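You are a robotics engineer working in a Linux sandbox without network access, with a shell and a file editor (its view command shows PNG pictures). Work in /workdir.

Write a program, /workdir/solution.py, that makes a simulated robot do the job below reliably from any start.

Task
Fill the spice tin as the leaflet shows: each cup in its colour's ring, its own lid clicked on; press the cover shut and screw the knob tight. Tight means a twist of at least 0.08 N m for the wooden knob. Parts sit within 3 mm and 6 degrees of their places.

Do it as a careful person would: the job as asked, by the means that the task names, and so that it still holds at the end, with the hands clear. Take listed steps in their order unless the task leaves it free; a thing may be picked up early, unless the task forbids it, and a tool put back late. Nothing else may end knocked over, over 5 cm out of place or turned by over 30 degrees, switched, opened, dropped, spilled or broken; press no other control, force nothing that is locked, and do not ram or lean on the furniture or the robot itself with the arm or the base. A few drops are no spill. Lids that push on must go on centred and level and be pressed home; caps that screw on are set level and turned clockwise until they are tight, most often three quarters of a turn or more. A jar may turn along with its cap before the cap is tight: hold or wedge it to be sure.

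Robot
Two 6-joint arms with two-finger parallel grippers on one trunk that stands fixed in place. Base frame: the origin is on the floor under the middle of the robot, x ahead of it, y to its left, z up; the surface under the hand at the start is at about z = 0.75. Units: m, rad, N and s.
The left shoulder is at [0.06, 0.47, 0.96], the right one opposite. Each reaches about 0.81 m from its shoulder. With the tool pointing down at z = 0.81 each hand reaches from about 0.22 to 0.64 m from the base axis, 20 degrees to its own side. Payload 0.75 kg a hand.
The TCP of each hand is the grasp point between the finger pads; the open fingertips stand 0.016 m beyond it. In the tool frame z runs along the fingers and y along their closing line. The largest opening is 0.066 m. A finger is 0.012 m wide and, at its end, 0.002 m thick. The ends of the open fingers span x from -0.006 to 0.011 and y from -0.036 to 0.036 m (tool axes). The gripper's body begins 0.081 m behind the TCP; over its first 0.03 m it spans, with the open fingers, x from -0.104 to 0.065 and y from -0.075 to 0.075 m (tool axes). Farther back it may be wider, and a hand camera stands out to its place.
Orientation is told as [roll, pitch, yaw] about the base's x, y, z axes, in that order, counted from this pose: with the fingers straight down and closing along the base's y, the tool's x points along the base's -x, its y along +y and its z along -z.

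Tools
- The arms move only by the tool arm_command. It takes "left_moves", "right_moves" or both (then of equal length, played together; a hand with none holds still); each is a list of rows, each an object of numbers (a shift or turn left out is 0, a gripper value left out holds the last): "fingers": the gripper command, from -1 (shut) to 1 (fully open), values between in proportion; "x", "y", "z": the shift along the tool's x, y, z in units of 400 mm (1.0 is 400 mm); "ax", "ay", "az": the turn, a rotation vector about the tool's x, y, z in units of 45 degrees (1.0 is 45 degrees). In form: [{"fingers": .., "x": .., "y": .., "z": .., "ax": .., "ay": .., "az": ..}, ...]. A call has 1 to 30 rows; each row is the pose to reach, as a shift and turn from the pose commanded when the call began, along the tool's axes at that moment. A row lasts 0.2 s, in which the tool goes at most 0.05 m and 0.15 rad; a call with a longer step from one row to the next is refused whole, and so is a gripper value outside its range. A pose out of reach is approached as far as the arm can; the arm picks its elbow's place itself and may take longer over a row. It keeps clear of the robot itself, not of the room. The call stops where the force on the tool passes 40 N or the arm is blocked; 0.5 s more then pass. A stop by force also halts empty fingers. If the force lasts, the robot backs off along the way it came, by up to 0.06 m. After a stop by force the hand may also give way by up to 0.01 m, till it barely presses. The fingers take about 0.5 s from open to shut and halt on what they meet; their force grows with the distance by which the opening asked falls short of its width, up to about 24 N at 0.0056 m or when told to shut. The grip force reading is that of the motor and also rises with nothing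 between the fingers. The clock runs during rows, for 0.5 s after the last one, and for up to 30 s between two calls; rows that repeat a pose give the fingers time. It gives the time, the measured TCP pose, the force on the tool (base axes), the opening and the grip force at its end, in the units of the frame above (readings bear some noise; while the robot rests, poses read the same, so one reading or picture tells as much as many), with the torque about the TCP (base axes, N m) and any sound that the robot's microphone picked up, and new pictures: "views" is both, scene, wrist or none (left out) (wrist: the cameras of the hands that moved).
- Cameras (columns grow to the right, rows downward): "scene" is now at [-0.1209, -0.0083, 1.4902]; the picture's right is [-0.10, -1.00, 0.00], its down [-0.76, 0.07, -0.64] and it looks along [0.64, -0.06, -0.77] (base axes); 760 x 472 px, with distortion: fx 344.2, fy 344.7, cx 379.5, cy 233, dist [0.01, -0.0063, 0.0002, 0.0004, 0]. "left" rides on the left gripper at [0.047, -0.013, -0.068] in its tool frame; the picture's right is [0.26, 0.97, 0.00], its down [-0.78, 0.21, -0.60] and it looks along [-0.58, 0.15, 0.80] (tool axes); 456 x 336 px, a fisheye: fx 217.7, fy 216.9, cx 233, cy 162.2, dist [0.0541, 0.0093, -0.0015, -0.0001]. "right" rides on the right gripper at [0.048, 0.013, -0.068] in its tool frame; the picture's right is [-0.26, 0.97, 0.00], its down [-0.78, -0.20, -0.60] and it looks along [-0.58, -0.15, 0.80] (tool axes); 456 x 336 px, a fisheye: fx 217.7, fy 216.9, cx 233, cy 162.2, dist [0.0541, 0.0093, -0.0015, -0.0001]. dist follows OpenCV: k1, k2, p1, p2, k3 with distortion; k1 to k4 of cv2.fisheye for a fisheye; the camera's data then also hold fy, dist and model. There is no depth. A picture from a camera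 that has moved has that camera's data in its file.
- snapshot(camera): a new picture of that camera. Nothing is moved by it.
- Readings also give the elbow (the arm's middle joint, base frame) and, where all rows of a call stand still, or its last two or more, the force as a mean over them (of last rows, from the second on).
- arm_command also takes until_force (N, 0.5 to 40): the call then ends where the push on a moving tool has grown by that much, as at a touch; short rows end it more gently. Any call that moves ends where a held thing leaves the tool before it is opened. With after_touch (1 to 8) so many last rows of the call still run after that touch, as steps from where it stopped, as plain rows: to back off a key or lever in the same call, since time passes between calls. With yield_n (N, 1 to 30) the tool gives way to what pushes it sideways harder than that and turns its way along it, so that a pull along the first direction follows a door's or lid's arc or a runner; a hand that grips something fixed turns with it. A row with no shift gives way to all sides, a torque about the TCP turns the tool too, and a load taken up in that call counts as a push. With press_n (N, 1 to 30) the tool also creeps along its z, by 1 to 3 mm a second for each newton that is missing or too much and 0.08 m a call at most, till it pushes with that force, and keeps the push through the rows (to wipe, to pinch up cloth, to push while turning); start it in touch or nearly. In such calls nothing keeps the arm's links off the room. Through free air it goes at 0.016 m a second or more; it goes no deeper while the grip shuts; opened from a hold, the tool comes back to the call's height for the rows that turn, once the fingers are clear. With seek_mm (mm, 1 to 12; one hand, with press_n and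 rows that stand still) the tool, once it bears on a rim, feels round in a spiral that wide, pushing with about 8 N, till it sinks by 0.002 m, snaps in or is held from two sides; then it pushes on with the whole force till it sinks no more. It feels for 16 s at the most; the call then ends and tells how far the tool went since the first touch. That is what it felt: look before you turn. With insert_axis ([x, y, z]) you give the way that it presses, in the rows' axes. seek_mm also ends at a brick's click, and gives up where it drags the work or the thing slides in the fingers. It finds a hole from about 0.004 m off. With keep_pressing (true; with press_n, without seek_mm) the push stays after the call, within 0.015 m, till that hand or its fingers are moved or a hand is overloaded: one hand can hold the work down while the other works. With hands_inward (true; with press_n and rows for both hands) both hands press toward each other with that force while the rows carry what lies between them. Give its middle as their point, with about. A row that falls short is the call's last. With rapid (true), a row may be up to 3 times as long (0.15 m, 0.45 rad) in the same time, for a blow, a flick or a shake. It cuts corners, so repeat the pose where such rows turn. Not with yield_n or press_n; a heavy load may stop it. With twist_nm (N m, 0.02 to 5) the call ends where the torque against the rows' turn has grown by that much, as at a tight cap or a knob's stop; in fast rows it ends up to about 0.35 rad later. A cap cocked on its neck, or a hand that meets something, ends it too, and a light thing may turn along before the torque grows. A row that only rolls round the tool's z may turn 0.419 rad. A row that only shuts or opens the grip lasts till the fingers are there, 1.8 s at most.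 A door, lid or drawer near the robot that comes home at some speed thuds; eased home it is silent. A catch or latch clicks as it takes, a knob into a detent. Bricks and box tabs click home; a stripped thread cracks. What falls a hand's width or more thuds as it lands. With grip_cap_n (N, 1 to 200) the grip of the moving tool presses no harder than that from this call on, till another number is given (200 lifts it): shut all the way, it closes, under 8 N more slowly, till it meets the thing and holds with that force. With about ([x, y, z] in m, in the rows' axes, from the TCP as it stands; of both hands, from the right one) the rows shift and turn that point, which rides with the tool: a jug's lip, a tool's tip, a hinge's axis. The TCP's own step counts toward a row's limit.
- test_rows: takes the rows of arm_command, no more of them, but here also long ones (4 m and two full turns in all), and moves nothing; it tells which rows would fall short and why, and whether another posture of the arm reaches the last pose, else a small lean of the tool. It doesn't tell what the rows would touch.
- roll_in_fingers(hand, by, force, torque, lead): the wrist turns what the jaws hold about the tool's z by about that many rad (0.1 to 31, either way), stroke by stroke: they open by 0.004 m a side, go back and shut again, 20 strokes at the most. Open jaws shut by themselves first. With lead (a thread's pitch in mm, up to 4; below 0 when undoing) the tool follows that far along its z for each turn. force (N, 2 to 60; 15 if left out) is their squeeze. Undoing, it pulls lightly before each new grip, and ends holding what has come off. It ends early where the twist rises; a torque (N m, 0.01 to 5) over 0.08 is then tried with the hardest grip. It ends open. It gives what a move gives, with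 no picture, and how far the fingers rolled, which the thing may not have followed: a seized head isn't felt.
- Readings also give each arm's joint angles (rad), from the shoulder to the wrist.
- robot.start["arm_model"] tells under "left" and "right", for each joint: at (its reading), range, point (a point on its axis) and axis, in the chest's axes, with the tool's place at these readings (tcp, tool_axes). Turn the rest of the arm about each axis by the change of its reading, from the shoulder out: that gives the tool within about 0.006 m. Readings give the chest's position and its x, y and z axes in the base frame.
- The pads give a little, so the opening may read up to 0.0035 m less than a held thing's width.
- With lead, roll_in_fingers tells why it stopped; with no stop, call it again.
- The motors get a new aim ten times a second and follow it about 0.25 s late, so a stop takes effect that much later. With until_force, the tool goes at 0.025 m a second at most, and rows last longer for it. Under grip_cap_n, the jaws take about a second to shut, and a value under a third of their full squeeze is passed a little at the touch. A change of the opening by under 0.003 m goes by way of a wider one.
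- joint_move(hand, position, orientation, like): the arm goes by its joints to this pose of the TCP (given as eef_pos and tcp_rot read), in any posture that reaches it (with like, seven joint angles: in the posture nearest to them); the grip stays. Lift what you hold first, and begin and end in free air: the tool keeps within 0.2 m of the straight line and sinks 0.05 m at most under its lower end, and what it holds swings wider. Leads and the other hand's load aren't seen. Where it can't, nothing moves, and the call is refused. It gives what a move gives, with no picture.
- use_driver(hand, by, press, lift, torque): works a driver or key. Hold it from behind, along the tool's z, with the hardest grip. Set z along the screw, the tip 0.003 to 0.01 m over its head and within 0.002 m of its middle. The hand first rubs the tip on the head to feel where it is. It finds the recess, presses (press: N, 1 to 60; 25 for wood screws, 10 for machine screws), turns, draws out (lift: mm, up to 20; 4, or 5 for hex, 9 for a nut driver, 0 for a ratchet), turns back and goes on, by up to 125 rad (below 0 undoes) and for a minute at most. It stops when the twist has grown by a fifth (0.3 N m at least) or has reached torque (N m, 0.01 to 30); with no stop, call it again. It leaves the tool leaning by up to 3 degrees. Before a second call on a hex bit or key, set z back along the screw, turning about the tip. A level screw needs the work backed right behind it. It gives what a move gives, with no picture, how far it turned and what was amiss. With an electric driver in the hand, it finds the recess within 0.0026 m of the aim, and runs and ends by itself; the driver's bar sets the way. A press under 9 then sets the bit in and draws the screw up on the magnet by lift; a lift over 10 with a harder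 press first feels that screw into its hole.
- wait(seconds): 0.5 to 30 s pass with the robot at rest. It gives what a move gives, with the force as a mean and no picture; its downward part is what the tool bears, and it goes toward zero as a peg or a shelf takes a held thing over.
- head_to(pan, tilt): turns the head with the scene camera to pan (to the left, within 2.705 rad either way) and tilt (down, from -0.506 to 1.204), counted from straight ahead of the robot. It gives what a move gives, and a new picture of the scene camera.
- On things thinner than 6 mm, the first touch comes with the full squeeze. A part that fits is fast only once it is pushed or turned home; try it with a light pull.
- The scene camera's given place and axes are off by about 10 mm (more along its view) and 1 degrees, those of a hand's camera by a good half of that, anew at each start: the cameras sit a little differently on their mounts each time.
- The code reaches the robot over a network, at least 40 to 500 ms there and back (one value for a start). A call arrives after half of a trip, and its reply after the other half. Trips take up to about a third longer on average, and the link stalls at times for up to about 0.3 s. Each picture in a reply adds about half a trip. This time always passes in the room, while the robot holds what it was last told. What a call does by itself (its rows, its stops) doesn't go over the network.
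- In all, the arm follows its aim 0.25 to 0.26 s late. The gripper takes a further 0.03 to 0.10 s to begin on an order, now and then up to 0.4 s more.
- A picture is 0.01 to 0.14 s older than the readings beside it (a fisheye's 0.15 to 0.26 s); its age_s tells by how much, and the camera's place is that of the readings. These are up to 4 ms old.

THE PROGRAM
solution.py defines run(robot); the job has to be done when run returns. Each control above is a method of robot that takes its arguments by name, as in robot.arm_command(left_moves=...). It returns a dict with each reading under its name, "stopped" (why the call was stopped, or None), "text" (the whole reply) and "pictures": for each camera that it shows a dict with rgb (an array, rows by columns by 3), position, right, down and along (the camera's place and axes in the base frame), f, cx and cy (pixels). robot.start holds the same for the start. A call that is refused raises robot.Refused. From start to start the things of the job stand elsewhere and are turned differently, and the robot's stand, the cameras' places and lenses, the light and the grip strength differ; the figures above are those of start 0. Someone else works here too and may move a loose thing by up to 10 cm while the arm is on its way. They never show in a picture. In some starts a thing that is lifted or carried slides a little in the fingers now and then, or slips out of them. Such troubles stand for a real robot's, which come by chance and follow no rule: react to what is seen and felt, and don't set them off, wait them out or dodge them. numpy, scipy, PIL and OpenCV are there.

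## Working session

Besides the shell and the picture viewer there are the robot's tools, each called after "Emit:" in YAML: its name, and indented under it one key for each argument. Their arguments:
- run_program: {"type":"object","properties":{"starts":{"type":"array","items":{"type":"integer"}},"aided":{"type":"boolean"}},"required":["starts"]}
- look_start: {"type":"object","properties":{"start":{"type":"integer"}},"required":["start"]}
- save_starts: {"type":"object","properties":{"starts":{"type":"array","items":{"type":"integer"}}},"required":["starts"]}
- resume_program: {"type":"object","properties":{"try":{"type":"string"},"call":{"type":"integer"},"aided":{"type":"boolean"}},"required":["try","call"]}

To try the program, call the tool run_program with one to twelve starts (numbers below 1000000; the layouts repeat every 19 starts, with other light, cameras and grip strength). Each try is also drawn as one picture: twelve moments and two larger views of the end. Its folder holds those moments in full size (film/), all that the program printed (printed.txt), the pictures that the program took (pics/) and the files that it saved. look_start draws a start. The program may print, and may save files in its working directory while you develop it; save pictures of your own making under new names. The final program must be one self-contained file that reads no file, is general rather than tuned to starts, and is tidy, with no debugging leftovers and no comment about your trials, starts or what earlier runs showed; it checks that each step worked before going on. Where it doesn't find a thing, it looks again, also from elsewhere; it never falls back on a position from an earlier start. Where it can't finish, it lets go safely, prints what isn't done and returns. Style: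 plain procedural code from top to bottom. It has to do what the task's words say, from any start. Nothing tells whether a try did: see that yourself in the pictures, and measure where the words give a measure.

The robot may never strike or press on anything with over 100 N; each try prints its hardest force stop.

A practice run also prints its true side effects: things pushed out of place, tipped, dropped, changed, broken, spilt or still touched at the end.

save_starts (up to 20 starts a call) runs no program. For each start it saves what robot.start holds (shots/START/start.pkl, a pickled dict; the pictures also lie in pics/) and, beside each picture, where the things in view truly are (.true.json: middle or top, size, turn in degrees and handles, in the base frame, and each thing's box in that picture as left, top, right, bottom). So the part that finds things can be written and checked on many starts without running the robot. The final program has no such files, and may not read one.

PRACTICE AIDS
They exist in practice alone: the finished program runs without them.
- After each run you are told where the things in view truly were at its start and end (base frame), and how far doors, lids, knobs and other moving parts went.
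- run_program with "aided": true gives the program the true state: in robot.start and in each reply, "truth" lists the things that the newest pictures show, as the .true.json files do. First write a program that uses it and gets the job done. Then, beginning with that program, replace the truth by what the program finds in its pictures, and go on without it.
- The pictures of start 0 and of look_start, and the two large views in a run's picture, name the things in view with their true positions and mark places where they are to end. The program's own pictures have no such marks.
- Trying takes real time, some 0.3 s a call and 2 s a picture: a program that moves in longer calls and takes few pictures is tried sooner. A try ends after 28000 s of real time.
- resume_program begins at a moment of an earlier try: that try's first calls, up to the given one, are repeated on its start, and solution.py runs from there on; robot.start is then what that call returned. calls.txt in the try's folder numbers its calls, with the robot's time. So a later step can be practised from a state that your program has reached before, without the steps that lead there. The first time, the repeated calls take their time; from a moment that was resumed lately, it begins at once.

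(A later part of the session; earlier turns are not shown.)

View /workdir/pics/a.png

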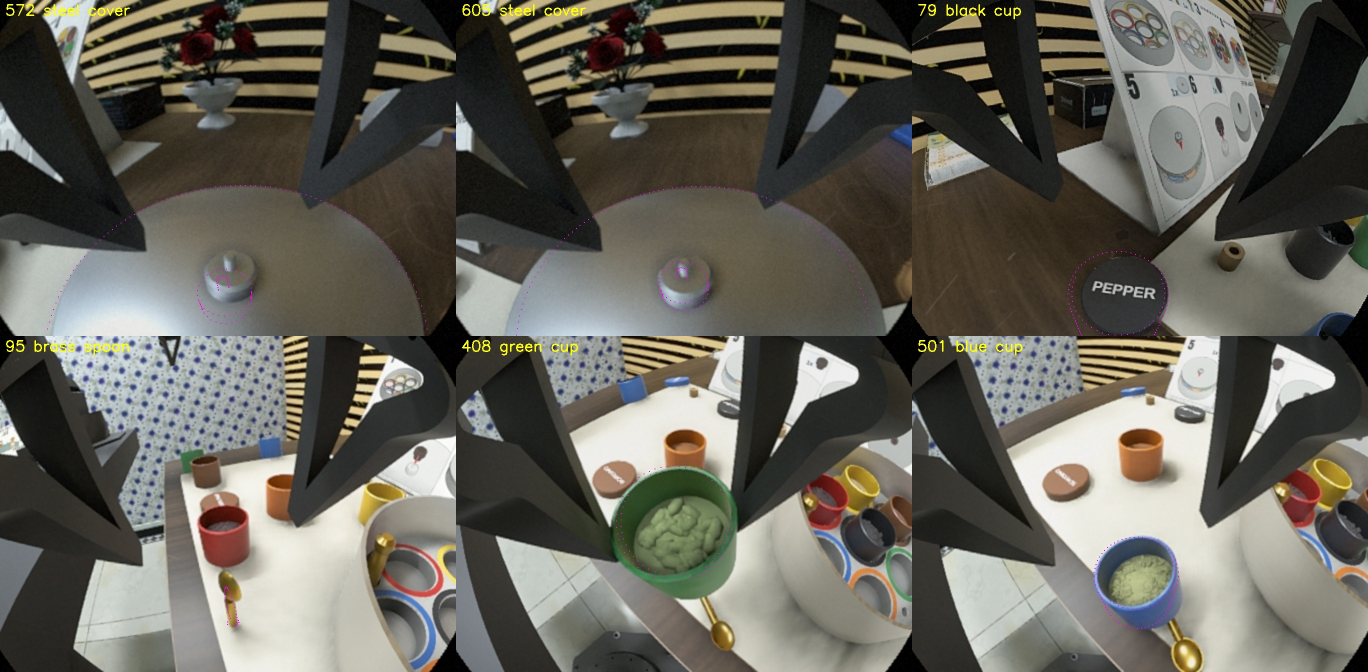

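```bash
cd /workdir && wc -l src/*.py && cat dev/build.sh && cat src/00_head.py src/10_geom.py src/20_vision.py
```

```text
   66 src/00_head.py
  138 src/10_geom.py
  307 src/20_vision.py
  148 src/25_things.py
   81 src/28_tin.py
  120 src/30_motion.py
   89 src/35_plan.py
  146 src/36_grips.py
   94 src/40_survey.py
  183 src/50_handle.py
   15 src/55_search.py
  261 src/60_job.py
 1648 total
#!/bin/bash
cd /workdir
if [ -z "$1" ]; then cat src/*.py > solution.py; else cat src/*.py dev/logger.py dev/$1.py > solution.py; fi
python -c "compile(open('/workdir/solution.py').read(),'s','exec')" && wc -l solution.py
"""Fills the tea spice tin as its leaflet shows: pestle and spoon, cups, lids, cover, knob."""
import cv2
import numpy as np
from scipy.ndimage import gaussian_filter1d
from scipy.spatial.transform import Rotation

# The robot (m, rad).
HANDS = ('left', 'right')
UP = np.array([0.0, 0.0, 1.0])
FINGERS_DOWN = np.diag([-1.0, 1.0, -1.0])
SHOULDER = {'left': np.array([0.06, 0.47, 0.96]), 'right': np.array([0.06, -0.47, 0.96])}
UPPER_ARM, FOREARM, HAND_LENGTH = np.array([0.05955, 0.0, 0.3]), 0.3, 0.2
REACH = 0.6
STIFFNESS = np.array([60, 240, 230, 60, 70, 18])
PLATFORM_EDGE, PLATFORM_TOP = 0.176, 0.833
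OPEN = 0.066
FINGERTIP, PAD = np.array([0.003, 0.0, 0.0157]), np.array([0.0025, 0.0, 0.0117])
# A finger's cross-sections: z, x of its back and front, y of its inner and outer side beyond half the opening.
FINGER = np.array([[0.0157, -0.0012, 0.0078, 0.0, 0.0025], [-0.033, -0.0185, 0.0195, 0.004, 0.0235],
                   [-0.046, -0.023, 0.0245, 0.005, 0.029], [-0.052, -0.025, 0.032, 0.006, 0.031],
                   [-0.066, -0.029, 0.035, 0.006, 0.035]])
# The undersides of the rail, the camera and the housing opposite it: middle and half size.
HAND_BODY = (([0, 0, -0.068], (0.025, 0.075, 0)), ([0.053, 0, -0.063], (0, 0.025, 0)),
             ([0.066, 0, -0.074], (0, 0.025, 0)), ([-0.081, 0, -0.098], (0.025, 0.025, 0)))
# The straight edges by which a hand's camera sees a finger: start, end, outward direction, points.
FINGER_EDGES = (([0.0065, 0.00019, 0.01575], [-0.0008, 0.00011, 0.0154], [0, 0, 1], 6),
                ([-0.00216, 0.00052, 0.0125], [-0.02252, 0.00602, -0.045], [-1, 0, 0], 20),
                ([0.00922, 0.00403, 0.013], [0.01714, 0.01945, -0.025], [0, 1, 0.3], 20))
EDGE_NOISE = 0.6

# The kit. Heights in the tin count from the top of its ring plate; a loose part's from its foot.
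COLOURS = ('black', 'yellow', 'brown', 'red', 'green', 'blue', 'orange')
# How the parts look beside a mat of (200, 200, 200).
PAINT = {'red': (165, 45, 43), 'orange': (200, 119, 58), 'yellow': (198, 172, 60), 'brown': (120, 86, 65),
         'green': (73, 143, 88), 'blue': (58, 94, 163), 'black': (54, 54, 55), 'brass': (145, 110, 42),
         'wooden': (58, 45, 40), 'steel': (130, 130, 130)}
RING_BEARING = {'red': 90, 'yellow': 30, 'brown': -30, 'green': -90, 'orange': -150, 'blue': 150}
RING_PITCH, RING_RADIUS = 0.064, 0.0309
TIN_INNER, TIN_OUTER, RIM_Z, MAT_Z = 0.0983, 0.1015, 0.0454, -0.021
PLATE_HEIGHT, TABLE_Z = 0.779, -0.029
PROFILE = {'cup': [(24, 0), (24, 41.5), (23.5, 42)], 'lid': [(27, 0), (27, 11.3), (26.3, 12)],
           'pestle': [(6.7, 0), (6.7, 21), (5.55, 43.5), (7, 55), (4, 58)], 'spoon': [(3.6, 0), (3.6, 30)],
           'cover': [(105, 0), (105, 11.7), (13, 11.7), (13, 22), (11.5, 23.5), (2.5, 23.5), (2.5, 31.5)],
           'knob': [(9.5, 0), (9.5, 12), (14.6, 15), (14.8, 24), (11, 28)]}
CREASES = {'cup': [], 'lid': [1], 'pestle': [3, 4], 'spoon': [], 'cover': [1, 2, 3], 'knob': [3, 4]}
SIZE = {'cup': (0.024, 0.042), 'lid': (0.027, 0.012), 'pestle': (0.007, 0.058), 'spoon': (0.0095, 0.057),
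        'cover': (0.105, 0.012), 'knob': (0.015, 0.028), 'sleeve': (0.012, 0.016)}
# Where a part is gripped: the height of the pads above its foot, and its width there.
GRIP = {'cup': (0.032, 0.048), 'lid': (0.007, 0.054), 'pestle': (0.051, 0.014), 'spoon': (0.049, 0.003),
        'cover': (0.018, 0.026), 'knob': (0.018, 0.0296)}
SEAT_Z = {'cup': -0.017, 'lid': 0.019, 'pestle': -0.017, 'spoon': -0.017, 'cover': 0.0375, 'knob': 0.063}
# How far over its seat a part can first touch what it goes in or on.
ENTRY = {'cup': 0.017, 'lid': 0.006, 'pestle': 0.017, 'spoon': 0.017, 'cover': 0.0085, 'knob': 0.006}
# The knob's pitch, and the twist read when it is tight: the wrist's own friction and well over 0.08 N m.
THREAD_PITCH, TIGHT = 0.001, 0.27
SMALL_HOLE = {'pestle': (-0.0425, 0.0736), 'spoon': (-0.0425, -0.0736)}
CUP_INNER = 0.0221
BOWL_MIDDLE, BOWL_SIZE = np.array([0, 0, 0.042]), np.array([0.0103, 0.002, 0.0142])
SPOON, PESTLE, COVER, KNOB = ('brass', 'spoon'), ('brass', 'pestle'), ('steel', 'cover'), ('wooden', 'knob')
PARTS = [PESTLE, SPOON] + [(colour, kind) for kind in ('cup', 'lid') for colour in COLOURS] + [COVER, KNOB]

state = {}


class Setback(Exception):
    """A step did not work, and may be tried again."""


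# ---------------------------------------------------------------- poses and the arm's kinematics

def turn(vector):
    return cv2.Rodrigues(np.asarray(vector, float))[0]


def about(axis, angle):
    c, s = np.cos(angle), np.sin(angle)
    return np.array({'y': [[c, 0, s], [0, 1, 0], [-s, 0, c]], 'z': [[c, -s, 0], [s, c, 0], [0, 0, 1]]}[axis])


def pose(place=(0, 0, 0), axes=np.eye(3)):
    result = np.eye(4)
    result[:3, :3], result[:3, 3] = axes, place
    return result


def nudge(start, change):
    """The pose shifted by change[:3] and turned about its own origin by change[3:], in base axes."""
    return pose(start[:3, 3] + change[:3], turn(change[3:]) @ start[:3, :3])


def change_between(start, end):
    return np.r_[end[:3, 3] - start[:3, 3], Rotation.from_matrix(end[:3, :3] @ start[:3, :3].T).as_rotvec()]


def raised(start, height):
    return pose(start[:3, 3] + height * UP, start[:3, :3])


def carried(frame, points):
    return points @ frame[:3, :3].T + frame[:3, 3]


def unit(vectors):
    return vectors / (np.linalg.norm(vectors, axis=-1, keepdims=True) + 1e-15)


def tilt_of(frame):
    return np.arccos(np.clip(frame[2, 2], -1, 1))


def swing(start, end):
    """The least turn from one direction to another."""
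    axis = np.cross(start, end) + [1e-9, 0, 0]
    return turn(unit(axis) * np.arctan2(np.linalg.norm(axis), start @ end))


def aligned(frame, goal):
    """The pose at the goal's place and along its axis that is turned least from this frame."""
    return pose(goal[:3, 3], swing(frame[:3, 2], goal[:3, 2]) @ frame[:3, :3])


def levelled(frame):
    return aligned(frame, pose(frame[:3, 3]))


def tool_axes(yaw, lean=0.0):
    """Fingers down, the camera looking toward yaw, the fingertips swung that way by lean."""
    return about('z', yaw) @ about('y', -lean) @ FINGERS_DOWN


def forward(hand, q):
    upper = about('z', q[0]) @ about('y', q[1])
    lower = upper @ about('y', q[2])
    axes = lower @ about('z', q[3]) @ about('y', q[4]) @ about('z', q[5])
    return pose(SHOULDER[hand] + upper @ UPPER_ARM + FOREARM * lower[:, 2] + HAND_LENGTH * axes[:, 2], axes)


def inverse(hand, tool):
    wrist = tool[:3, 3] - HAND_LENGTH * tool[:3, 2] - SHOULDER[hand]
    upper, kink = np.linalg.norm(UPPER_ARM), np.arctan2(UPPER_ARM[0], UPPER_ARM[2])
    bend = np.arccos(np.clip((wrist @ wrist - upper ** 2 - FOREARM ** 2) / (2 * upper * FOREARM), -1, 1))
    waist = np.arctan2(wrist[1], wrist[0])
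    shoulder = (np.arctan2(np.hypot(*wrist[:2]), wrist[2]) - kink
                - np.arctan2(FOREARM * np.sin(bend), upper + FOREARM * np.cos(bend)))
    rest = (about('z', waist) @ about('y', shoulder + bend + kink)).T @ tool[:3, :3]
    return np.array([waist, shoulder, bend + kink, np.arctan2(rest[1, 2], rest[0, 2]),
                     np.arccos(np.clip(rest[2, 2], -1, 1)), np.arctan2(rest[2, 1], -rest[2, 0])])


def slopes(function, at, step=1e-5):
    """How the pose function(at) changes with each of its numbers."""
    start = function(at)
    return np.column_stack([change_between(start, function(at + step * e)) / step for e in np.eye(len(at))])


# ---------------------------------------------------------------- calibration
# state['calib'] holds, for each arm, six joint offsets and six errors of the camera's mount, then the tin's x, y, z, yaw.

def offsets(hand, calib=None):
    first = 12 * HANDS.index(hand)
    return (state['calib'] if calib is None else calib)[first:first + 12]


def read_joints(hand):
    reading = state['reading']
    axes = Rotation.from_euler('xyz', reading[hand + '_tcp_rot']).as_matrix() @ FINGERS_DOWN
    return inverse(hand, pose(reading[hand + '_eef_pos'], axes))


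def tool_pose(hand):
    return forward(hand, read_joints(hand) + offsets(hand)[:6])


def mount_pose(hand, calib=None):
    return nudge(state['mount'][hand], offsets(hand, calib)[6:])


def camera_pose(hand, q, calib=None):
    return forward(hand, q + offsets(hand, calib)[:6]) @ mount_pose(hand, calib)


def tin_pose(calib=None):
    x, y, z, yaw = (state['calib'] if calib is None else calib)[24:]
    return pose([x, y, z], about('z', yaw))


def mat_pose():
    """The frame of the mat and the leaflet: where the tin stood at first."""
    return tin_pose() @ state['mat']


def move_tin(new):
    """Take note that the tin now stands here, on a mat that has stayed."""
    mat = mat_pose()
    state['calib'] = np.r_[state['calib'][:24], new[:3, 3], np.arctan2(new[1, 0], new[0, 0])]
    state['mat'] = np.linalg.inv(tin_pose()) @ mat


def learn(slope, prior, change, posterior):
    """Kalman step: a fit with this prior spread has moved a pose that depends on the calibration by slope."""
    gain = state['spread'] @ slope.T @ np.linalg.inv(prior)
    state['calib'] = state['calib'] + gain @ change
    spread = state['spread'] + gain @ (posterior - prior) @ gain.T
    state['spread'] = (spread + spread.T) / 2


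# ---------------------------------------------------------------- cameras

def make_view(picture, frame, hand=None, q=None, gap=None):
    return dict(image=picture['rgb'].astype(np.float32), frame=frame, hand=hand, q=q, gap=gap, dist=picture['dist'],
                focal=np.array([picture['f'], picture['fy']]), middle=np.array([picture['cx'], picture['cy']]),
                fisheye=picture['model'] == 'fisheye')


def given_frame(picture):
    axes = np.column_stack([picture['right'], picture['down'], picture['along']])
    return pose(picture['position'], Rotation.from_matrix(axes).as_matrix())


def project(view, points):
    local, k = (points - view['frame'][:3, 3]) @ view['frame'][:3, :3], view['dist']
    if view['fisheye']:
        across = np.hypot(local[..., 0], local[..., 1]) + 1e-12
        angle = np.minimum(np.arctan2(across, local[..., 2]), 1.5)
        a2 = angle ** 2
        flat = local[..., :2] * (angle * (1 + a2 * (k[0] + a2 * (k[1] + a2 * (k[2] + a2 * k[3])))) / across)[..., None]
    else:
        x, y = np.moveaxis(local[..., :2] / np.maximum(local[..., 2:], 1e-3), -1, 0)
        r2 = np.minimum(x * x + y * y, 3)
        grow = 1 + r2 * (k[0] + r2 * (k[1] + r2 * k[4]))
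        flat = np.stack([x * grow + 2 * k[2] * x * y + k[3] * (r2 + 2 * x * x),
                         y * grow + 2 * k[3] * x * y + k[2] * (r2 + 2 * y * y)], -1)
    return flat * view['focal'] + view['middle']


def sample(image, pixels):
    flat = pixels.reshape(-1, 2).astype(np.float32)
    padded = np.concatenate([flat, np.zeros((2000 - len(flat) % 2000, 2), np.float32)]).reshape(-1, 2000, 2)
    values = cv2.remap(image, padded, None, cv2.INTER_LINEAR).reshape((-1,) + image.shape[2:])
    return values[:len(flat)].reshape(pixels.shape[:-1] + image.shape[2:])


def finger_slices(gap, count):
    """The corners of each finger's cross-sections, in the tool frame: finger, slice, corner, xyz."""
    z = np.linspace(FINGER[0, 0], FINGER[-1, 0], count)
    back, front, inner, outer = (np.interp(-z, -FINGER[:, 0], FINGER[:, i]) for i in range(1, 5))
    one = np.stack([np.stack([x, gap / 2 + y, z], -1)
                    for x, y in ((back, inner), (front, inner), (front, outer), (back, outer))], 1)
    return np.stack([one, one * [1, -1, 1]])


def clear_pixels(view):
    """1 where the picture shows the room, 0 at its border and behind the hand's own fingers."""
    if 'clear' not in view:
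        height, width = view['image'].shape[:2]
        clear = np.zeros((height, width), np.uint8)
        if view['fisheye']:
            cv2.circle(clear, (width // 2, height // 2), width // 2 + 8, 1, -1)
            own = dict(view, frame=mount_pose(view['hand']))
            for finger in project(own, finger_slices(view['gap'], 24)).round().astype(np.int32):
                for near, far in zip(finger, finger[1:]):
                    cv2.fillConvexPoly(clear, cv2.convexHull(np.vstack([near, far])), 0)
        else:
            clear[:] = 1
        view['clear'] = cv2.erode(clear, np.ones((7, 7)), borderValue=0).astype(np.float32)
    return view['clear']


# ---------------------------------------------------------------- outlines of things
# An outline has a row for each point: place, direction of the edge, direction away from the thing, the thing's tint.

def tint_of(colour):
    """The way in RGB in which a thing of this colour differs from its surroundings."""
    if colour in ('black', 'wooden'):
        return -unit(np.ones(3))
    return unit(PAINT[colour] - np.mean(PAINT[colour])) if colour else np.zeros(3)


def spokes(count):
    angles = (np.arange(count) + 0.5) * 2 * np.pi / count
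    return np.stack([np.cos(angles), np.sin(angles), 0 * angles], -1)


def outline_rows(points, along, outward, colour=None):
    return np.hstack(np.broadcast_arrays(points, along, outward, tint_of(colour)))


def circle(radius, z, colour=None, centre=(0, 0, 0), count=None):
    out = spokes(count or int(np.clip(radius * 2400, 20, 150)))
    return outline_rows(centre + radius * out + z * UP, np.cross(UP, out), out, colour)


def flanks(bottom, top, eye, colour=None, count=8):
    """The two lines that bound a cone between the circles bottom and top, each given as (radius, z)."""
    (r0, z0), (r1, z1) = bottom, top
    cosine = (r0 + (r1 - r0) * (eye[2] - z0) / (z1 - z0)) / (np.hypot(*eye[:2]) + 1e-9)
    rows = [np.zeros((0, 12))]
    for side in (-1, 1) if abs(cosine) < 0.95 else ():
        out = about('z', np.arctan2(eye[1], eye[0]) + side * np.arccos(cosine))[:, 0]
        start, along = r0 * out + z0 * UP, (r1 - r0) * out + (z1 - z0) * UP
        rows.append(outline_rows(start + (np.arange(count)[:, None] + 0.5) / count * along, unit(along), out, colour))
    return np.vstack(rows)


def lathe(profile, eye, colour=None, creases=()):
    """The outline of a turned body with this profile of (radius, z) from its foot up, and the creases named."""
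    profile = np.array(profile)
    faces = unit(np.diff(np.vstack([profile[:1] * [0, 1], profile, profile[-1:] * [0, 1]]), axis=0)[:, ::-1] * [1, -1])
    parts = [flanks(a, b, eye, colour, int(np.clip(600 * (b[1] - a[1]), 2, 10)))
             for a, b in zip(profile, profile[1:]) if b[1] > a[1]]
    for i, (radius, z) in enumerate(profile):
        rows = circle(radius, z, colour)
        normals = [rows[:, 6:9] * face[0] + UP * face[1] for face in faces[i:i + 2]]
        lower, upper = (((eye - rows[:, :3]) * normal).sum(1) > 0 for normal in normals)
        rows[:, 6:9] = sum(normals)
        rows[lower & upper, 9:] = 0
        parts.append(rows[(lower != upper) | lower & (i in creases)])
    rows = np.vstack(parts)
    rays = rows[:, None, :3] + np.geomspace(0.0005, 0.04, 20)[:, None] * unit(eye - rows[:, :3])[:, None]
    body = np.interp(rays[..., 2], profile[:, 1], profile[:, 0], 0, 0)
    return rows[(np.hypot(rays[..., 0], rays[..., 1]) > body - 0.0002).all(1)]


def blocked(points, eye, frame, radius, z0, z1):
    """Which points does a cylinder hide from the eye?"""
    back = np.linalg.inv(frame)
    points, eye = carried(back, points), carried(back, eye)
    ray = eye - points
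    ends = (np.array([[z0], [z1]]) - points[:, 2]) / (ray[:, 2] + 1e-12)
    first, last = np.maximum(ends.min(0), 0), np.minimum(ends.max(0), 1)
    nearest = np.clip(-(points * ray)[:, :2].sum(1) / ((ray[:, :2] ** 2).sum(1) + 1e-12), first, last)
    return (first < last) & (np.linalg.norm(points[:, :2] + nearest[:, None] * ray[:, :2], axis=1) < radius)


def behind_tin_wall(points, eye, tin):
    back = np.linalg.inv(tin)
    points, eye = carried(back, points), carried(back, eye)
    at_rim = points + (eye - points) * ((RIM_Z - points[:, 2]) / (eye[2] - points[:, 2]))[:, None]
    inside = np.hypot(*points[:, :2].T) < TIN_INNER + 0.001
    covered = np.hypot(*at_rim[:, :2].T) > TIN_INNER - 0.001
    return (points[:, 2] < RIM_Z - 0.002) & np.where(inside, covered, blocked(points, eye, np.eye(4), TIN_OUTER, -1, RIM_Z))


def visible_outline(view, shape, frame, hidden):
    eye = view['frame'][:3, 3]
    rows = shape(carried(np.linalg.inv(frame), eye))
    points = carried(frame, rows[:, :3])
    return rows[(sample(clear_pixels(view), project(view, points)) > 0.99) & ~hidden(points, eye)]


def moved_outline(shape, frame, eye):
    """The outline of a thing that has this pose."""
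    rows = shape(carried(np.linalg.inv(frame), eye))
    return np.hstack([carried(frame, rows[:, :3]), rows[:, 3:6] @ frame[:3, :3].T, rows[:, 6:9] @ frame[:3, :3].T, rows[:, 9:]])


def drawn(view, rows, frame):
    """The outline's pixels, and there its outward normals in the picture."""
    points = carried(frame, rows[:, :3])
    pixels = project(view, points)
    along, outward = (project(view, points + 1e-4 * rows[:, i:i + 3] @ frame[:3, :3].T) - pixels for i in (3, 6))
    normals = unit(along[:, ::-1] * [1, -1])
    return pixels, normals * np.where((normals * outward).sum(1) < 0, -1, 1)[:, None]


# ---------------------------------------------------------------- fitting outlines to a picture

def edge_worth(gradient, tints):
    """From 0 to 1: how much a colour gradient across the outline looks like the thing's edge."""
    size = np.linalg.norm(gradient, axis=-1)
    agreement = -(gradient * tints).sum(-1) / (size + 1)
    return size / (size + 10) * np.where(tints.any(-1), np.clip(0.6 + 2 * agreement, 0.15, 1), 0.8)


def find_edges(view, pixels, normals, tints, reach):
    """For each outline point, how far along its normal the likeliest edge lies, and that edge's worth."""
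    steps = np.arange(-reach - 2.5, reach + 2.6, 0.5)
    line = pixels[:, None] + steps[None, :, None] * normals[:, None]
    sideways = (normals[:, ::-1] * [1, -1])[:, None]
    profile = sum(sample(view['image'], line + k * sideways) for k in (-1, 0, 1)) / 3
    gradient = 2 * gaussian_filter1d(profile, 1.2, axis=1, order=1)
    size = np.linalg.norm(gradient, axis=-1)
    before, after = np.roll(size, 1, 1), np.roll(size, -1, 1)
    worth = edge_worth(gradient, tints[:, None]) * (size >= before) * (size > after) * (np.abs(steps) <= reach)
    best = np.arange(len(pixels)), (worth ** 2 * np.exp(-(steps / reach) ** 2)).argmax(1)
    fraction = 0.5 * (before[best] - after[best]) / np.minimum(before[best] - 2 * size[best] + after[best], -1e-6)
    return steps[best[1]] + 0.5 * np.clip(fraction, -1, 1), worth[best]


def fit_outline(view, shape, expected, prior, hidden, start=None, reaches=(4, 3, 2, 1.5)):
    """The pose near the expected one in which the outline lies on the picture's edges.

    Returns it with its covariance, the share of the outline that lies on an edge, and the number of such points."""
    weight = np.linalg.inv(prior)
    change = np.zeros(6) if start is None else change_between(expected, start)
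    for reach in reaches:
        frame = nudge(expected, change)
        rows = visible_outline(view, shape, frame, hidden)
        if len(rows) < 6:
            return expected, prior, 0.0, 0
        pixels, normals = drawn(view, rows, frame)
        distance, worth = find_edges(view, pixels, normals, rows[:, 9:], reach)
        slope = np.column_stack([((project(view, carried(nudge(frame, 1e-5 * e), rows[:, :3])) - pixels)
                                  * normals).sum(1) / 1e-5 for e in np.eye(6)])
        step = np.zeros(6)
        for softness in np.linspace(0.6, 0.25, 6) * reach:
            trust = worth ** 2 / (1 + ((distance - slope @ step) / softness) ** 2) ** 2 / EDGE_NOISE ** 2
            information = slope.T @ (slope * trust[:, None]) + weight
            step = np.linalg.solve(information, slope.T @ (trust * distance) - weight @ change)
        change = change + step
    on_edge = (np.abs(distance - slope @ step) < 0.8) & (worth > 0.2)
    return nudge(expected, change), np.linalg.inv(information), on_edge.mean(), int(on_edge.sum())


def outline_scores(view, rows, frame, shifts, blur, like=None):
    """For each shift, how well the outline lies on edges and, given a likeness picture, round its own colour."""
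    if blur not in view:
        smooth = cv2.GaussianBlur(view['image'], (0, 0), blur) * (0.5 + blur) / 8
        view[blur] = cv2.Sobel(smooth, -1, 1, 0), cv2.Sobel(smooth, -1, 0, 1)
    rows = rows[::1 + len(rows) // 90]
    normals = drawn(view, rows, frame)[1]
    pixels = project(view, carried(frame, rows[:, :3]) + shifts[:, None])
    gradient = sample(view[blur][0], pixels) * normals[:, :1] + sample(view[blur][1], pixels) * normals[:, 1:]
    clear = sample(clear_pixels(view), pixels)
    worth = edge_worth(gradient, rows[:, 9:])
    if like is not None:
        inside, outside = (sample(like, pixels + side * (1 + blur) * normals) for side in (-1, 1))
        worth *= np.where(rows[:, 9:].any(1), np.sqrt(inside) * (1 - 0.6 * outside), np.sqrt(inside.mean(1))[:, None])
    return (worth * clear).sum(1) / (0.8 * clear.sum(1) + 0.2 * len(rows))


def search_outline(view, shape, frames, shifts, hidden, blur, like=None):
    """Of these poses, each tried with all these shifts, the one whose outline fits best."""
    best = (-np.inf, frames[0])
    for frame in frames:
        rows = visible_outline(view, shape, frame, hidden)
        if len(rows) >= 6:
            score = outline_scores(view, rows, frame, shifts, blur, like)
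            if score.max() > best[0]:
                best = (score.max(), pose(frame[:3, 3] + shifts[score.argmax()], frame[:3, :3]))
    return best[1]


def grid(*reaches, step):
    """Shifts along x, y and z, each out to its reach either way."""
    ticks = [np.arange(-round(reach / step), round(reach / step) + 1) * step for reach in reaches]
    return np.stack(np.meshgrid(*ticks, indexing='ij'), -1).reshape(-1, 3)


def nothing_hidden(points, eye):
    return np.zeros(len(points), bool)


def finger_outline(gap):
    rows = []
    for side in (np.array([1, 1, 1]), np.array([1, -1, 1])):
        for start, end, outward, count in FINGER_EDGES:
            points = np.linspace(start, end, count) + [0, gap / 2, 0]
            rows.append(outline_rows(points * side, unit(np.subtract(end, start) * side), outward * side, 'black'))
    return np.vstack(rows)


def calibrate_on_fingers(view, search):
    """Learn where the camera sits on its hand from where it sees the open fingers."""
    hand, rows = view['hand'], finger_outline(view['gap'])
    own = dict(view, frame=mount_pose(hand), clear=np.ones(view['image'].shape[:2], np.float32))
    slope = slopes(lambda calib: own['frame'] @ np.linalg.inv(mount_pose(hand, calib)), state['calib'])
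    prior = slope @ state['spread'] @ slope.T + np.diag([0.0002] * 3 + [0.003] * 3) ** 2
    start = None
    if search:
        shifts = grid(0.0105, 0.0105, 0.015, step=0.0015)
        start = search_outline(own, lambda eye: rows, [np.eye(4)], shifts, nothing_hidden, 1.2)
    seen, posterior, share, _ = fit_outline(own, lambda eye: rows, np.eye(4), prior, nothing_hidden, start)
    if share > 0.55:
        learn(slope, prior, change_between(np.eye(4), seen), posterior)
        view['frame'] = camera_pose(hand, view['q'])
        view.pop('clear', None)
    return share > 0.55


def ring_centre(colour):
    return np.zeros(3) if colour == 'black' else RING_PITCH * about('z', np.radians(RING_BEARING[colour]))[:, 0]


def rings_outline(eye):
    return np.vstack([circle(RING_RADIUS, 0, colour, ring_centre(colour), 60) for colour in COLOURS])


def search_rings(view, tin, reach, yaws):
    """The tin's pose within reach of this one in which its rings lie best on bands of their colours."""
    step, margin = 0.002, 0.1
    ticks = np.arange(-round((reach + margin) / step), round((reach + margin) / step) + 1) * step
    plane = np.stack(np.meshgrid(ticks, ticks, [0], indexing='ij'), -1)[:, :, 0]
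    top = sample(view['image'], project(view, plane + tin[:3, 3]))
    chroma = top - top.mean(-1, keepdims=True)
    strength = np.linalg.norm(chroma, axis=-1)
    likeness = {colour: (np.clip(chroma @ tint_of(colour) / (strength + 1), 0, 1) ** 12
                         * np.minimum(strength / 45, 1)).astype(np.float32) for colour in RING_BEARING}
    border, best = round(reach / step), (-np.inf, tin)
    patch = plane[border:len(plane) - border, border:len(plane) - border]
    for yaw in yaws:
        score = 0
        for colour, like in likeness.items():
            radius = np.linalg.norm(patch - about('z', yaw) @ ring_centre(colour), axis=-1)
            band, hole = np.exp(-((radius - 0.0285) / 0.003) ** 2), radius < 0.022
            kernel = (band / band.sum() - hole / hole.sum()).astype(np.float32)
            score = score + np.sqrt(np.maximum(cv2.matchTemplate(like, kernel, cv2.TM_CCORR), 0))
        if score.max() > best[0]:
            shift = (np.array(np.unravel_index(score.argmax(), score.shape)) - border) * step
            best = (score.max(), pose(tin[:3, 3] + [*shift, 0], about('z', yaw)))
    return best[1]
```

```bash
cd /workdir && cat src/25_things.py src/28_tin.py
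```

```text
# ---------------------------------------------------------------- finding things

def shape_of(part, in_hand=False):
    """The part's outline as a function of the eye's place in its frame."""
    colour, kind = part
    tint = None if in_hand and colour != 'brass' else colour

    def outline(eye):
        rows = lathe(np.array(PROFILE[kind]) / 1000, eye, tint, CREASES[kind])
        if kind == 'cup':
            mouth = circle(CUP_INNER, SIZE[kind][1])
            rows = np.vstack([rows, mouth[mouth[:, 6:9] @ unit(eye - SIZE[kind][1] * UP) > -0.15]])
        if kind == 'spoon':
            toward = unit((eye - BOWL_MIDDLE) / BOWL_SIZE)
            out = spokes(36) @ swing(UP, toward).T
            bowl = outline_rows(BOWL_MIDDLE + out * BOWL_SIZE, unit(np.cross(toward, out) * BOWL_SIZE), unit(out / BOWL_SIZE), colour)
            rows = np.vstack([rows[rows[:, 2] < 0.028], bowl[bowl[:, 2] > 0.032]])
        return rows[rows[:, 2] > 0.02] if colour == 'brass' and not in_hand else rows
    return outline


def likeness(view, part):
    """From 0 to 1, how much each pixel has the part's colour."""
    colour, kind = part
    if colour == 'steel':
        return np.ones(view['image'].shape[:2], np.float32)
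    seen, paint = np.log((view['image'] + 8) / view['white']), np.log(np.add(PAINT[colour], 8) / 200)
    chroma, wanted = seen[..., ::2] - seen[..., 1:2], paint[::2] - paint[1]
    strength = np.linalg.norm(wanted)
    along, across = chroma @ unit(wanted) - 0.9 * strength, chroma @ (unit(wanted)[::-1] * [1, -1])
    shade = seen.max(-1) - paint.max() + (0.45 if kind == 'cup' else 0)
    return np.exp(-0.5 * ((along / (0.08 + 0.3 * strength)) ** 2 + (across / (0.08 + 0.07 * strength)) ** 2
                          + (shade / 0.4) ** 2)).astype(np.float32)


def paint_out(view, points):
    hull = cv2.convexHull(project(view, points).round().astype(np.int32))
    cv2.fillConvexPoly(clear_pixels(view), hull, 0)


def corners_of(frame, radius, z0, z1):
    return carried(frame, np.vstack([radius * spokes(24) + z * UP for z in (z0, z1)]))


def upright(part, place):
    """The part standing at this place as the kit is laid out: the spoon's bowl broad across the tin's y."""
    return pose(place, tin_pose()[:3, :3] @ about('z', -np.pi / 2 if part[1] == 'spoon' else 0))


def beyond_mat(local):
    """How far these points of the mat's frame lie outside the mat."""
    return np.maximum(np.abs(local[..., 0] + 0.0075) - 0.1675, np.abs(local[..., 1]) - 0.42)


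def ground(local):
    """The height of what a thing stands on at these points of the mat's frame: the mat, or the table round it."""
    return np.interp(beyond_mat(local), [-0.005, 0.02], [MAT_Z, TABLE_Z])


def table_places():
    """A grid of places on the table, and which of them neither the leaflet nor the platform takes."""
    local = np.stack(np.meshgrid(np.arange(-0.3, 0.34, 0.004), np.arange(-0.66, 0.62, 0.004), [0], indexing='ij'), -1)[:, :, 0]
    local[..., 2] = ground(local)
    places = carried(mat_pose(), local)
    return places, (leaflet_distance(local) > -0.005) & (places[..., 0] > PLATFORM_EDGE - 0.02)


def leaflet_distance(local):
    """From points in the mat's frame to the leaflet that leans back behind the mat."""
    x, y, z = np.moveaxis(local, -1, 0)
    return np.max([0.94 * (0.165 - x) + 0.34 * (z - TABLE_Z), np.abs(y - 0.15) - 0.22, z - 0.26], axis=0)


def apart_from(places, part, others):
    """Which places leave this part clear of the tin and of the others, given as {part: pose}."""
    free = np.linalg.norm((places - tin_pose()[:3, 3])[..., :2], axis=-1) > TIN_OUTER + SIZE[part[1]][0] - 0.008
    for other, frame in others.items():
        if other != part:
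            free &= (np.linalg.norm((places - frame[:3, 3])[..., :2], axis=-1)
                     > SIZE[part[1]][0] + SIZE[other[1]][0] - 0.012)
    return free


def place_scores(view, part, places):
    """How well the picture shows the part standing at each of these places."""
    like, scores, (radius, height) = likeness(view, part), np.zeros(len(places)), SIZE[part[1]]
    body = np.vstack([0.6 * radius * spokes(5) + z * height * UP for z in (0.5, 0.8)])
    pixels = project(view, places[:, None] + body)
    likely = np.flatnonzero((sample(like, pixels) * sample(clear_pixels(view), pixels)).mean(1) > 0.12)
    cells = np.unique((places[likely] / (0.2 * np.linalg.norm(view['frame'][:3, 3] - tin_pose()[:3, 3]))).round(),
                      axis=0, return_inverse=True)[1].ravel()
    for cell in np.unique(cells):
        chosen = likely[cells == cell]
        frame = upright(part, places[chosen].mean(0))
        rows = shape_of(part)(carried(np.linalg.inv(frame), view['frame'][:3, 3]))
        scores[chosen] = outline_scores(view, rows, frame, places[chosen] - frame[:3, 3],
                                        1.0 if view['fisheye'] else 0.6, like)
    return scores


def without(view, things):
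    """The picture with the tin, the robot's platform and these things left out."""
    view = dict(view, clear=clear_pixels(view).copy())
    paint_out(view, corners_of(tin_pose(), TIN_OUTER + 0.002, MAT_Z, RIM_Z))
    for y in np.arange(-0.8, 0.8, 0.05):
        paint_out(view, grid(0.03, 0.03, 0, step=0.03) + [PLATFORM_EDGE - 0.025, y, PLATFORM_TOP])
    for (_, kind), frame in things.items():
        paint_out(view, corners_of(frame, SIZE[kind][0], 0, SIZE[kind][1]))
    return view


def joint_scores(views, part, places, wanted):
    """How well the pictures together show the part standing at each wanted place of the grid."""
    total, weights = np.zeros(wanted.shape), np.full(wanted.shape, 1.0)
    body = np.vstack([0.7 * SIZE[part[1]][0] * spokes(4) + 0.8 * SIZE[part[1]][1] * UP])
    for view in views:
        distance = np.linalg.norm(places - view['frame'][:3, 3], axis=-1)
        chosen = wanted & (distance < (0.45 if view['fisheye'] else 2))
        if chosen.any():
            weight, scores = np.zeros(wanted.shape), np.zeros(wanted.shape)
            weight[chosen] = sample(clear_pixels(view), project(view, places[chosen][:, None] + body)).mean(1) ** 3
            scores[weight > 0.1] = place_scores(view, part, places[weight > 0.1])
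            weight *= (0.25 / np.maximum(distance, 0.15)) ** 2 if view['fisheye'] else 0.7
            total += weight * cv2.GaussianBlur(cv2.dilate(scores, np.ones((3, 3))), (0, 0), 0.6)
            weights += weight
    return total / (weights - 0.7)


def spot_things(views, parts, known, near=None):
    """Where the pictures show these parts beside the known things; the plainest is taken first."""
    places, free = table_places()
    if near is not None:
        free &= np.linalg.norm(places - near, axis=-1) < 0.14
    masked = [without(view, known) for view in views]
    first = {part: joint_scores(masked, part, places, free & apart_from(places, part, known)) for part in parts}
    found = {}
    while first:
        part = max(first, key=lambda part: (first[part] * apart_from(places, part, found)).max())
        rough = first.pop(part) * apart_from(places, part, found)
        scores = joint_scores(masked, part, places, rough > max(0.05, 0.4 * rough.max()))
        state.setdefault('scores', {})[part] = scores
        if scores.max() > (0.27 if part == KNOB else 0.15):
            found[part] = upright(part, places[np.unravel_index(scores.argmax(), scores.shape)])
            for view in masked:
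                paint_out(view, corners_of(found[part], SIZE[part[1]][0], 0, SIZE[part[1]][1]))
    return found


def where(part):
    return tin_pose() @ state['placed'][part] if part in state['placed'] else state['loose'].get(part)


def known_things(but=None):
    return {thing: where(thing) for thing in (*state['loose'], *state['placed']) if thing != but}


def hidden_behind(things, points, eye):
    result = np.zeros(len(points), bool)
    for (_, kind), frame in things.items():
        result |= blocked(points, eye, frame, SIZE[kind][0] + 0.001, 0, SIZE[kind][1] + 0.001)
    return result


def hidden_by(things):
    """The test for points that the tin's wall, the robot's platform or one of these things hides."""
    def hidden(points, eye):
        at_platform = points + (eye - points) * ((PLATFORM_TOP - points[:, 2]) / (eye[2] - points[:, 2]))[:, None]
        return (behind_tin_wall(points, eye, tin_pose()) | (at_platform[:, 0] < PLATFORM_EDGE + 0.003)
                | hidden_behind(things, points, eye))
    return hidden


def mat_colour(view):
    points = carried(tin_pose(), np.vstack([radius * spokes(60) + MAT_Z * UP for radius in (0.13, 0.15)]))
    pixels = project(view, points[~behind_tin_wall(points, view['frame'][:3, 3], tin_pose())])
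    return np.percentile(sample(view['image'], pixels)[sample(clear_pixels(view), pixels) > 0.99], 70, axis=0)


def tin_outline(eye):
    """The outline of the tin with what has been put in or on it."""
    placed = state['placed']
    if COVER in placed:
        return moved_outline(shape_of(COVER), placed[COVER], eye)
    outlines = {part: moved_outline(shape_of(part), frame, eye)[::2] for part, frame in placed.items() if part[0] in COLOURS}
    outlines['rings'] = rings_outline(eye)
    outlines['rim'] = np.vstack([circle(radius, RIM_Z, count=70) for radius in (TIN_INNER, TIN_OUTER)])
    return np.vstack([rows[~hidden_behind({part: at for part, at in placed.items() if part != own}, rows[:, :3], eye)]
                      for own, rows in outlines.items()])


def tin_may_have_slid(distance):
    state['spread'][24:, 24:] += np.diag([distance, distance, 0, 5 * distance]) ** 2


def calibrate_on_tin(view, in_front=None, start=None):
    """Learn from the tin in a hand's picture, and set the picture's camera as that tells."""
    hand, tin, hidden = view['hand'], tin_pose(), hidden_by({**state['loose'], **(in_front or {})})
    slope = slopes(lambda calib: view['frame'] @ np.linalg.inv(camera_pose(hand, view['q'], calib)) @ tin_pose(calib),
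                   state['calib'])
    prior = slope @ state['spread'] @ slope.T + np.diag([0.0006] * 3 + [0.002] * 3) ** 2
    seen, posterior, share, count = fit_outline(view, tin_outline, tin, prior, hidden, start)
    state['fit'] = (share, count, change_between(tin, seen))
    if share < 0.5 or count < 25:
        return False
    learn(slope, prior, change_between(tin, seen), posterior)
    view['frame'] = tin_pose() @ np.linalg.inv(seen) @ view['frame']
    return True


def tie_view(view, in_front=None):
    """Calibrate on the tin; if it does not fit where it was, search for it round there."""
    if calibrate_on_tin(view, in_front):
        return True
    hidden = hidden_by({**state['loose'], **(in_front or {})})
    if len(visible_outline(view, tin_outline, tin_pose(), hidden)) < 70:
        return False
    for reach, step, blur in ((0.02, 0.001, 1.2), (0.12, 0.003, 2.0)):
        start = search_outline(view, tin_outline, [tin_pose()], grid(reach, reach, 0, step=step), nothing_hidden, blur)
        before = dict(state)
        move_tin(start)
        seen, _, share, count = fit_outline(view, tin_outline, start, np.diag([0.003, 0.003, 0.001, 0.005, 0.005, 0.05]) ** 2, hidden)
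        if share > 0.62 and count > 45:
            move_tin(pose([*seen[:2, 3], start[2, 3]], seen[:3, :3]))
            tin_may_have_slid(0.003)
            return calibrate_on_tin(view, in_front)
        state.update(before)
    return False
```

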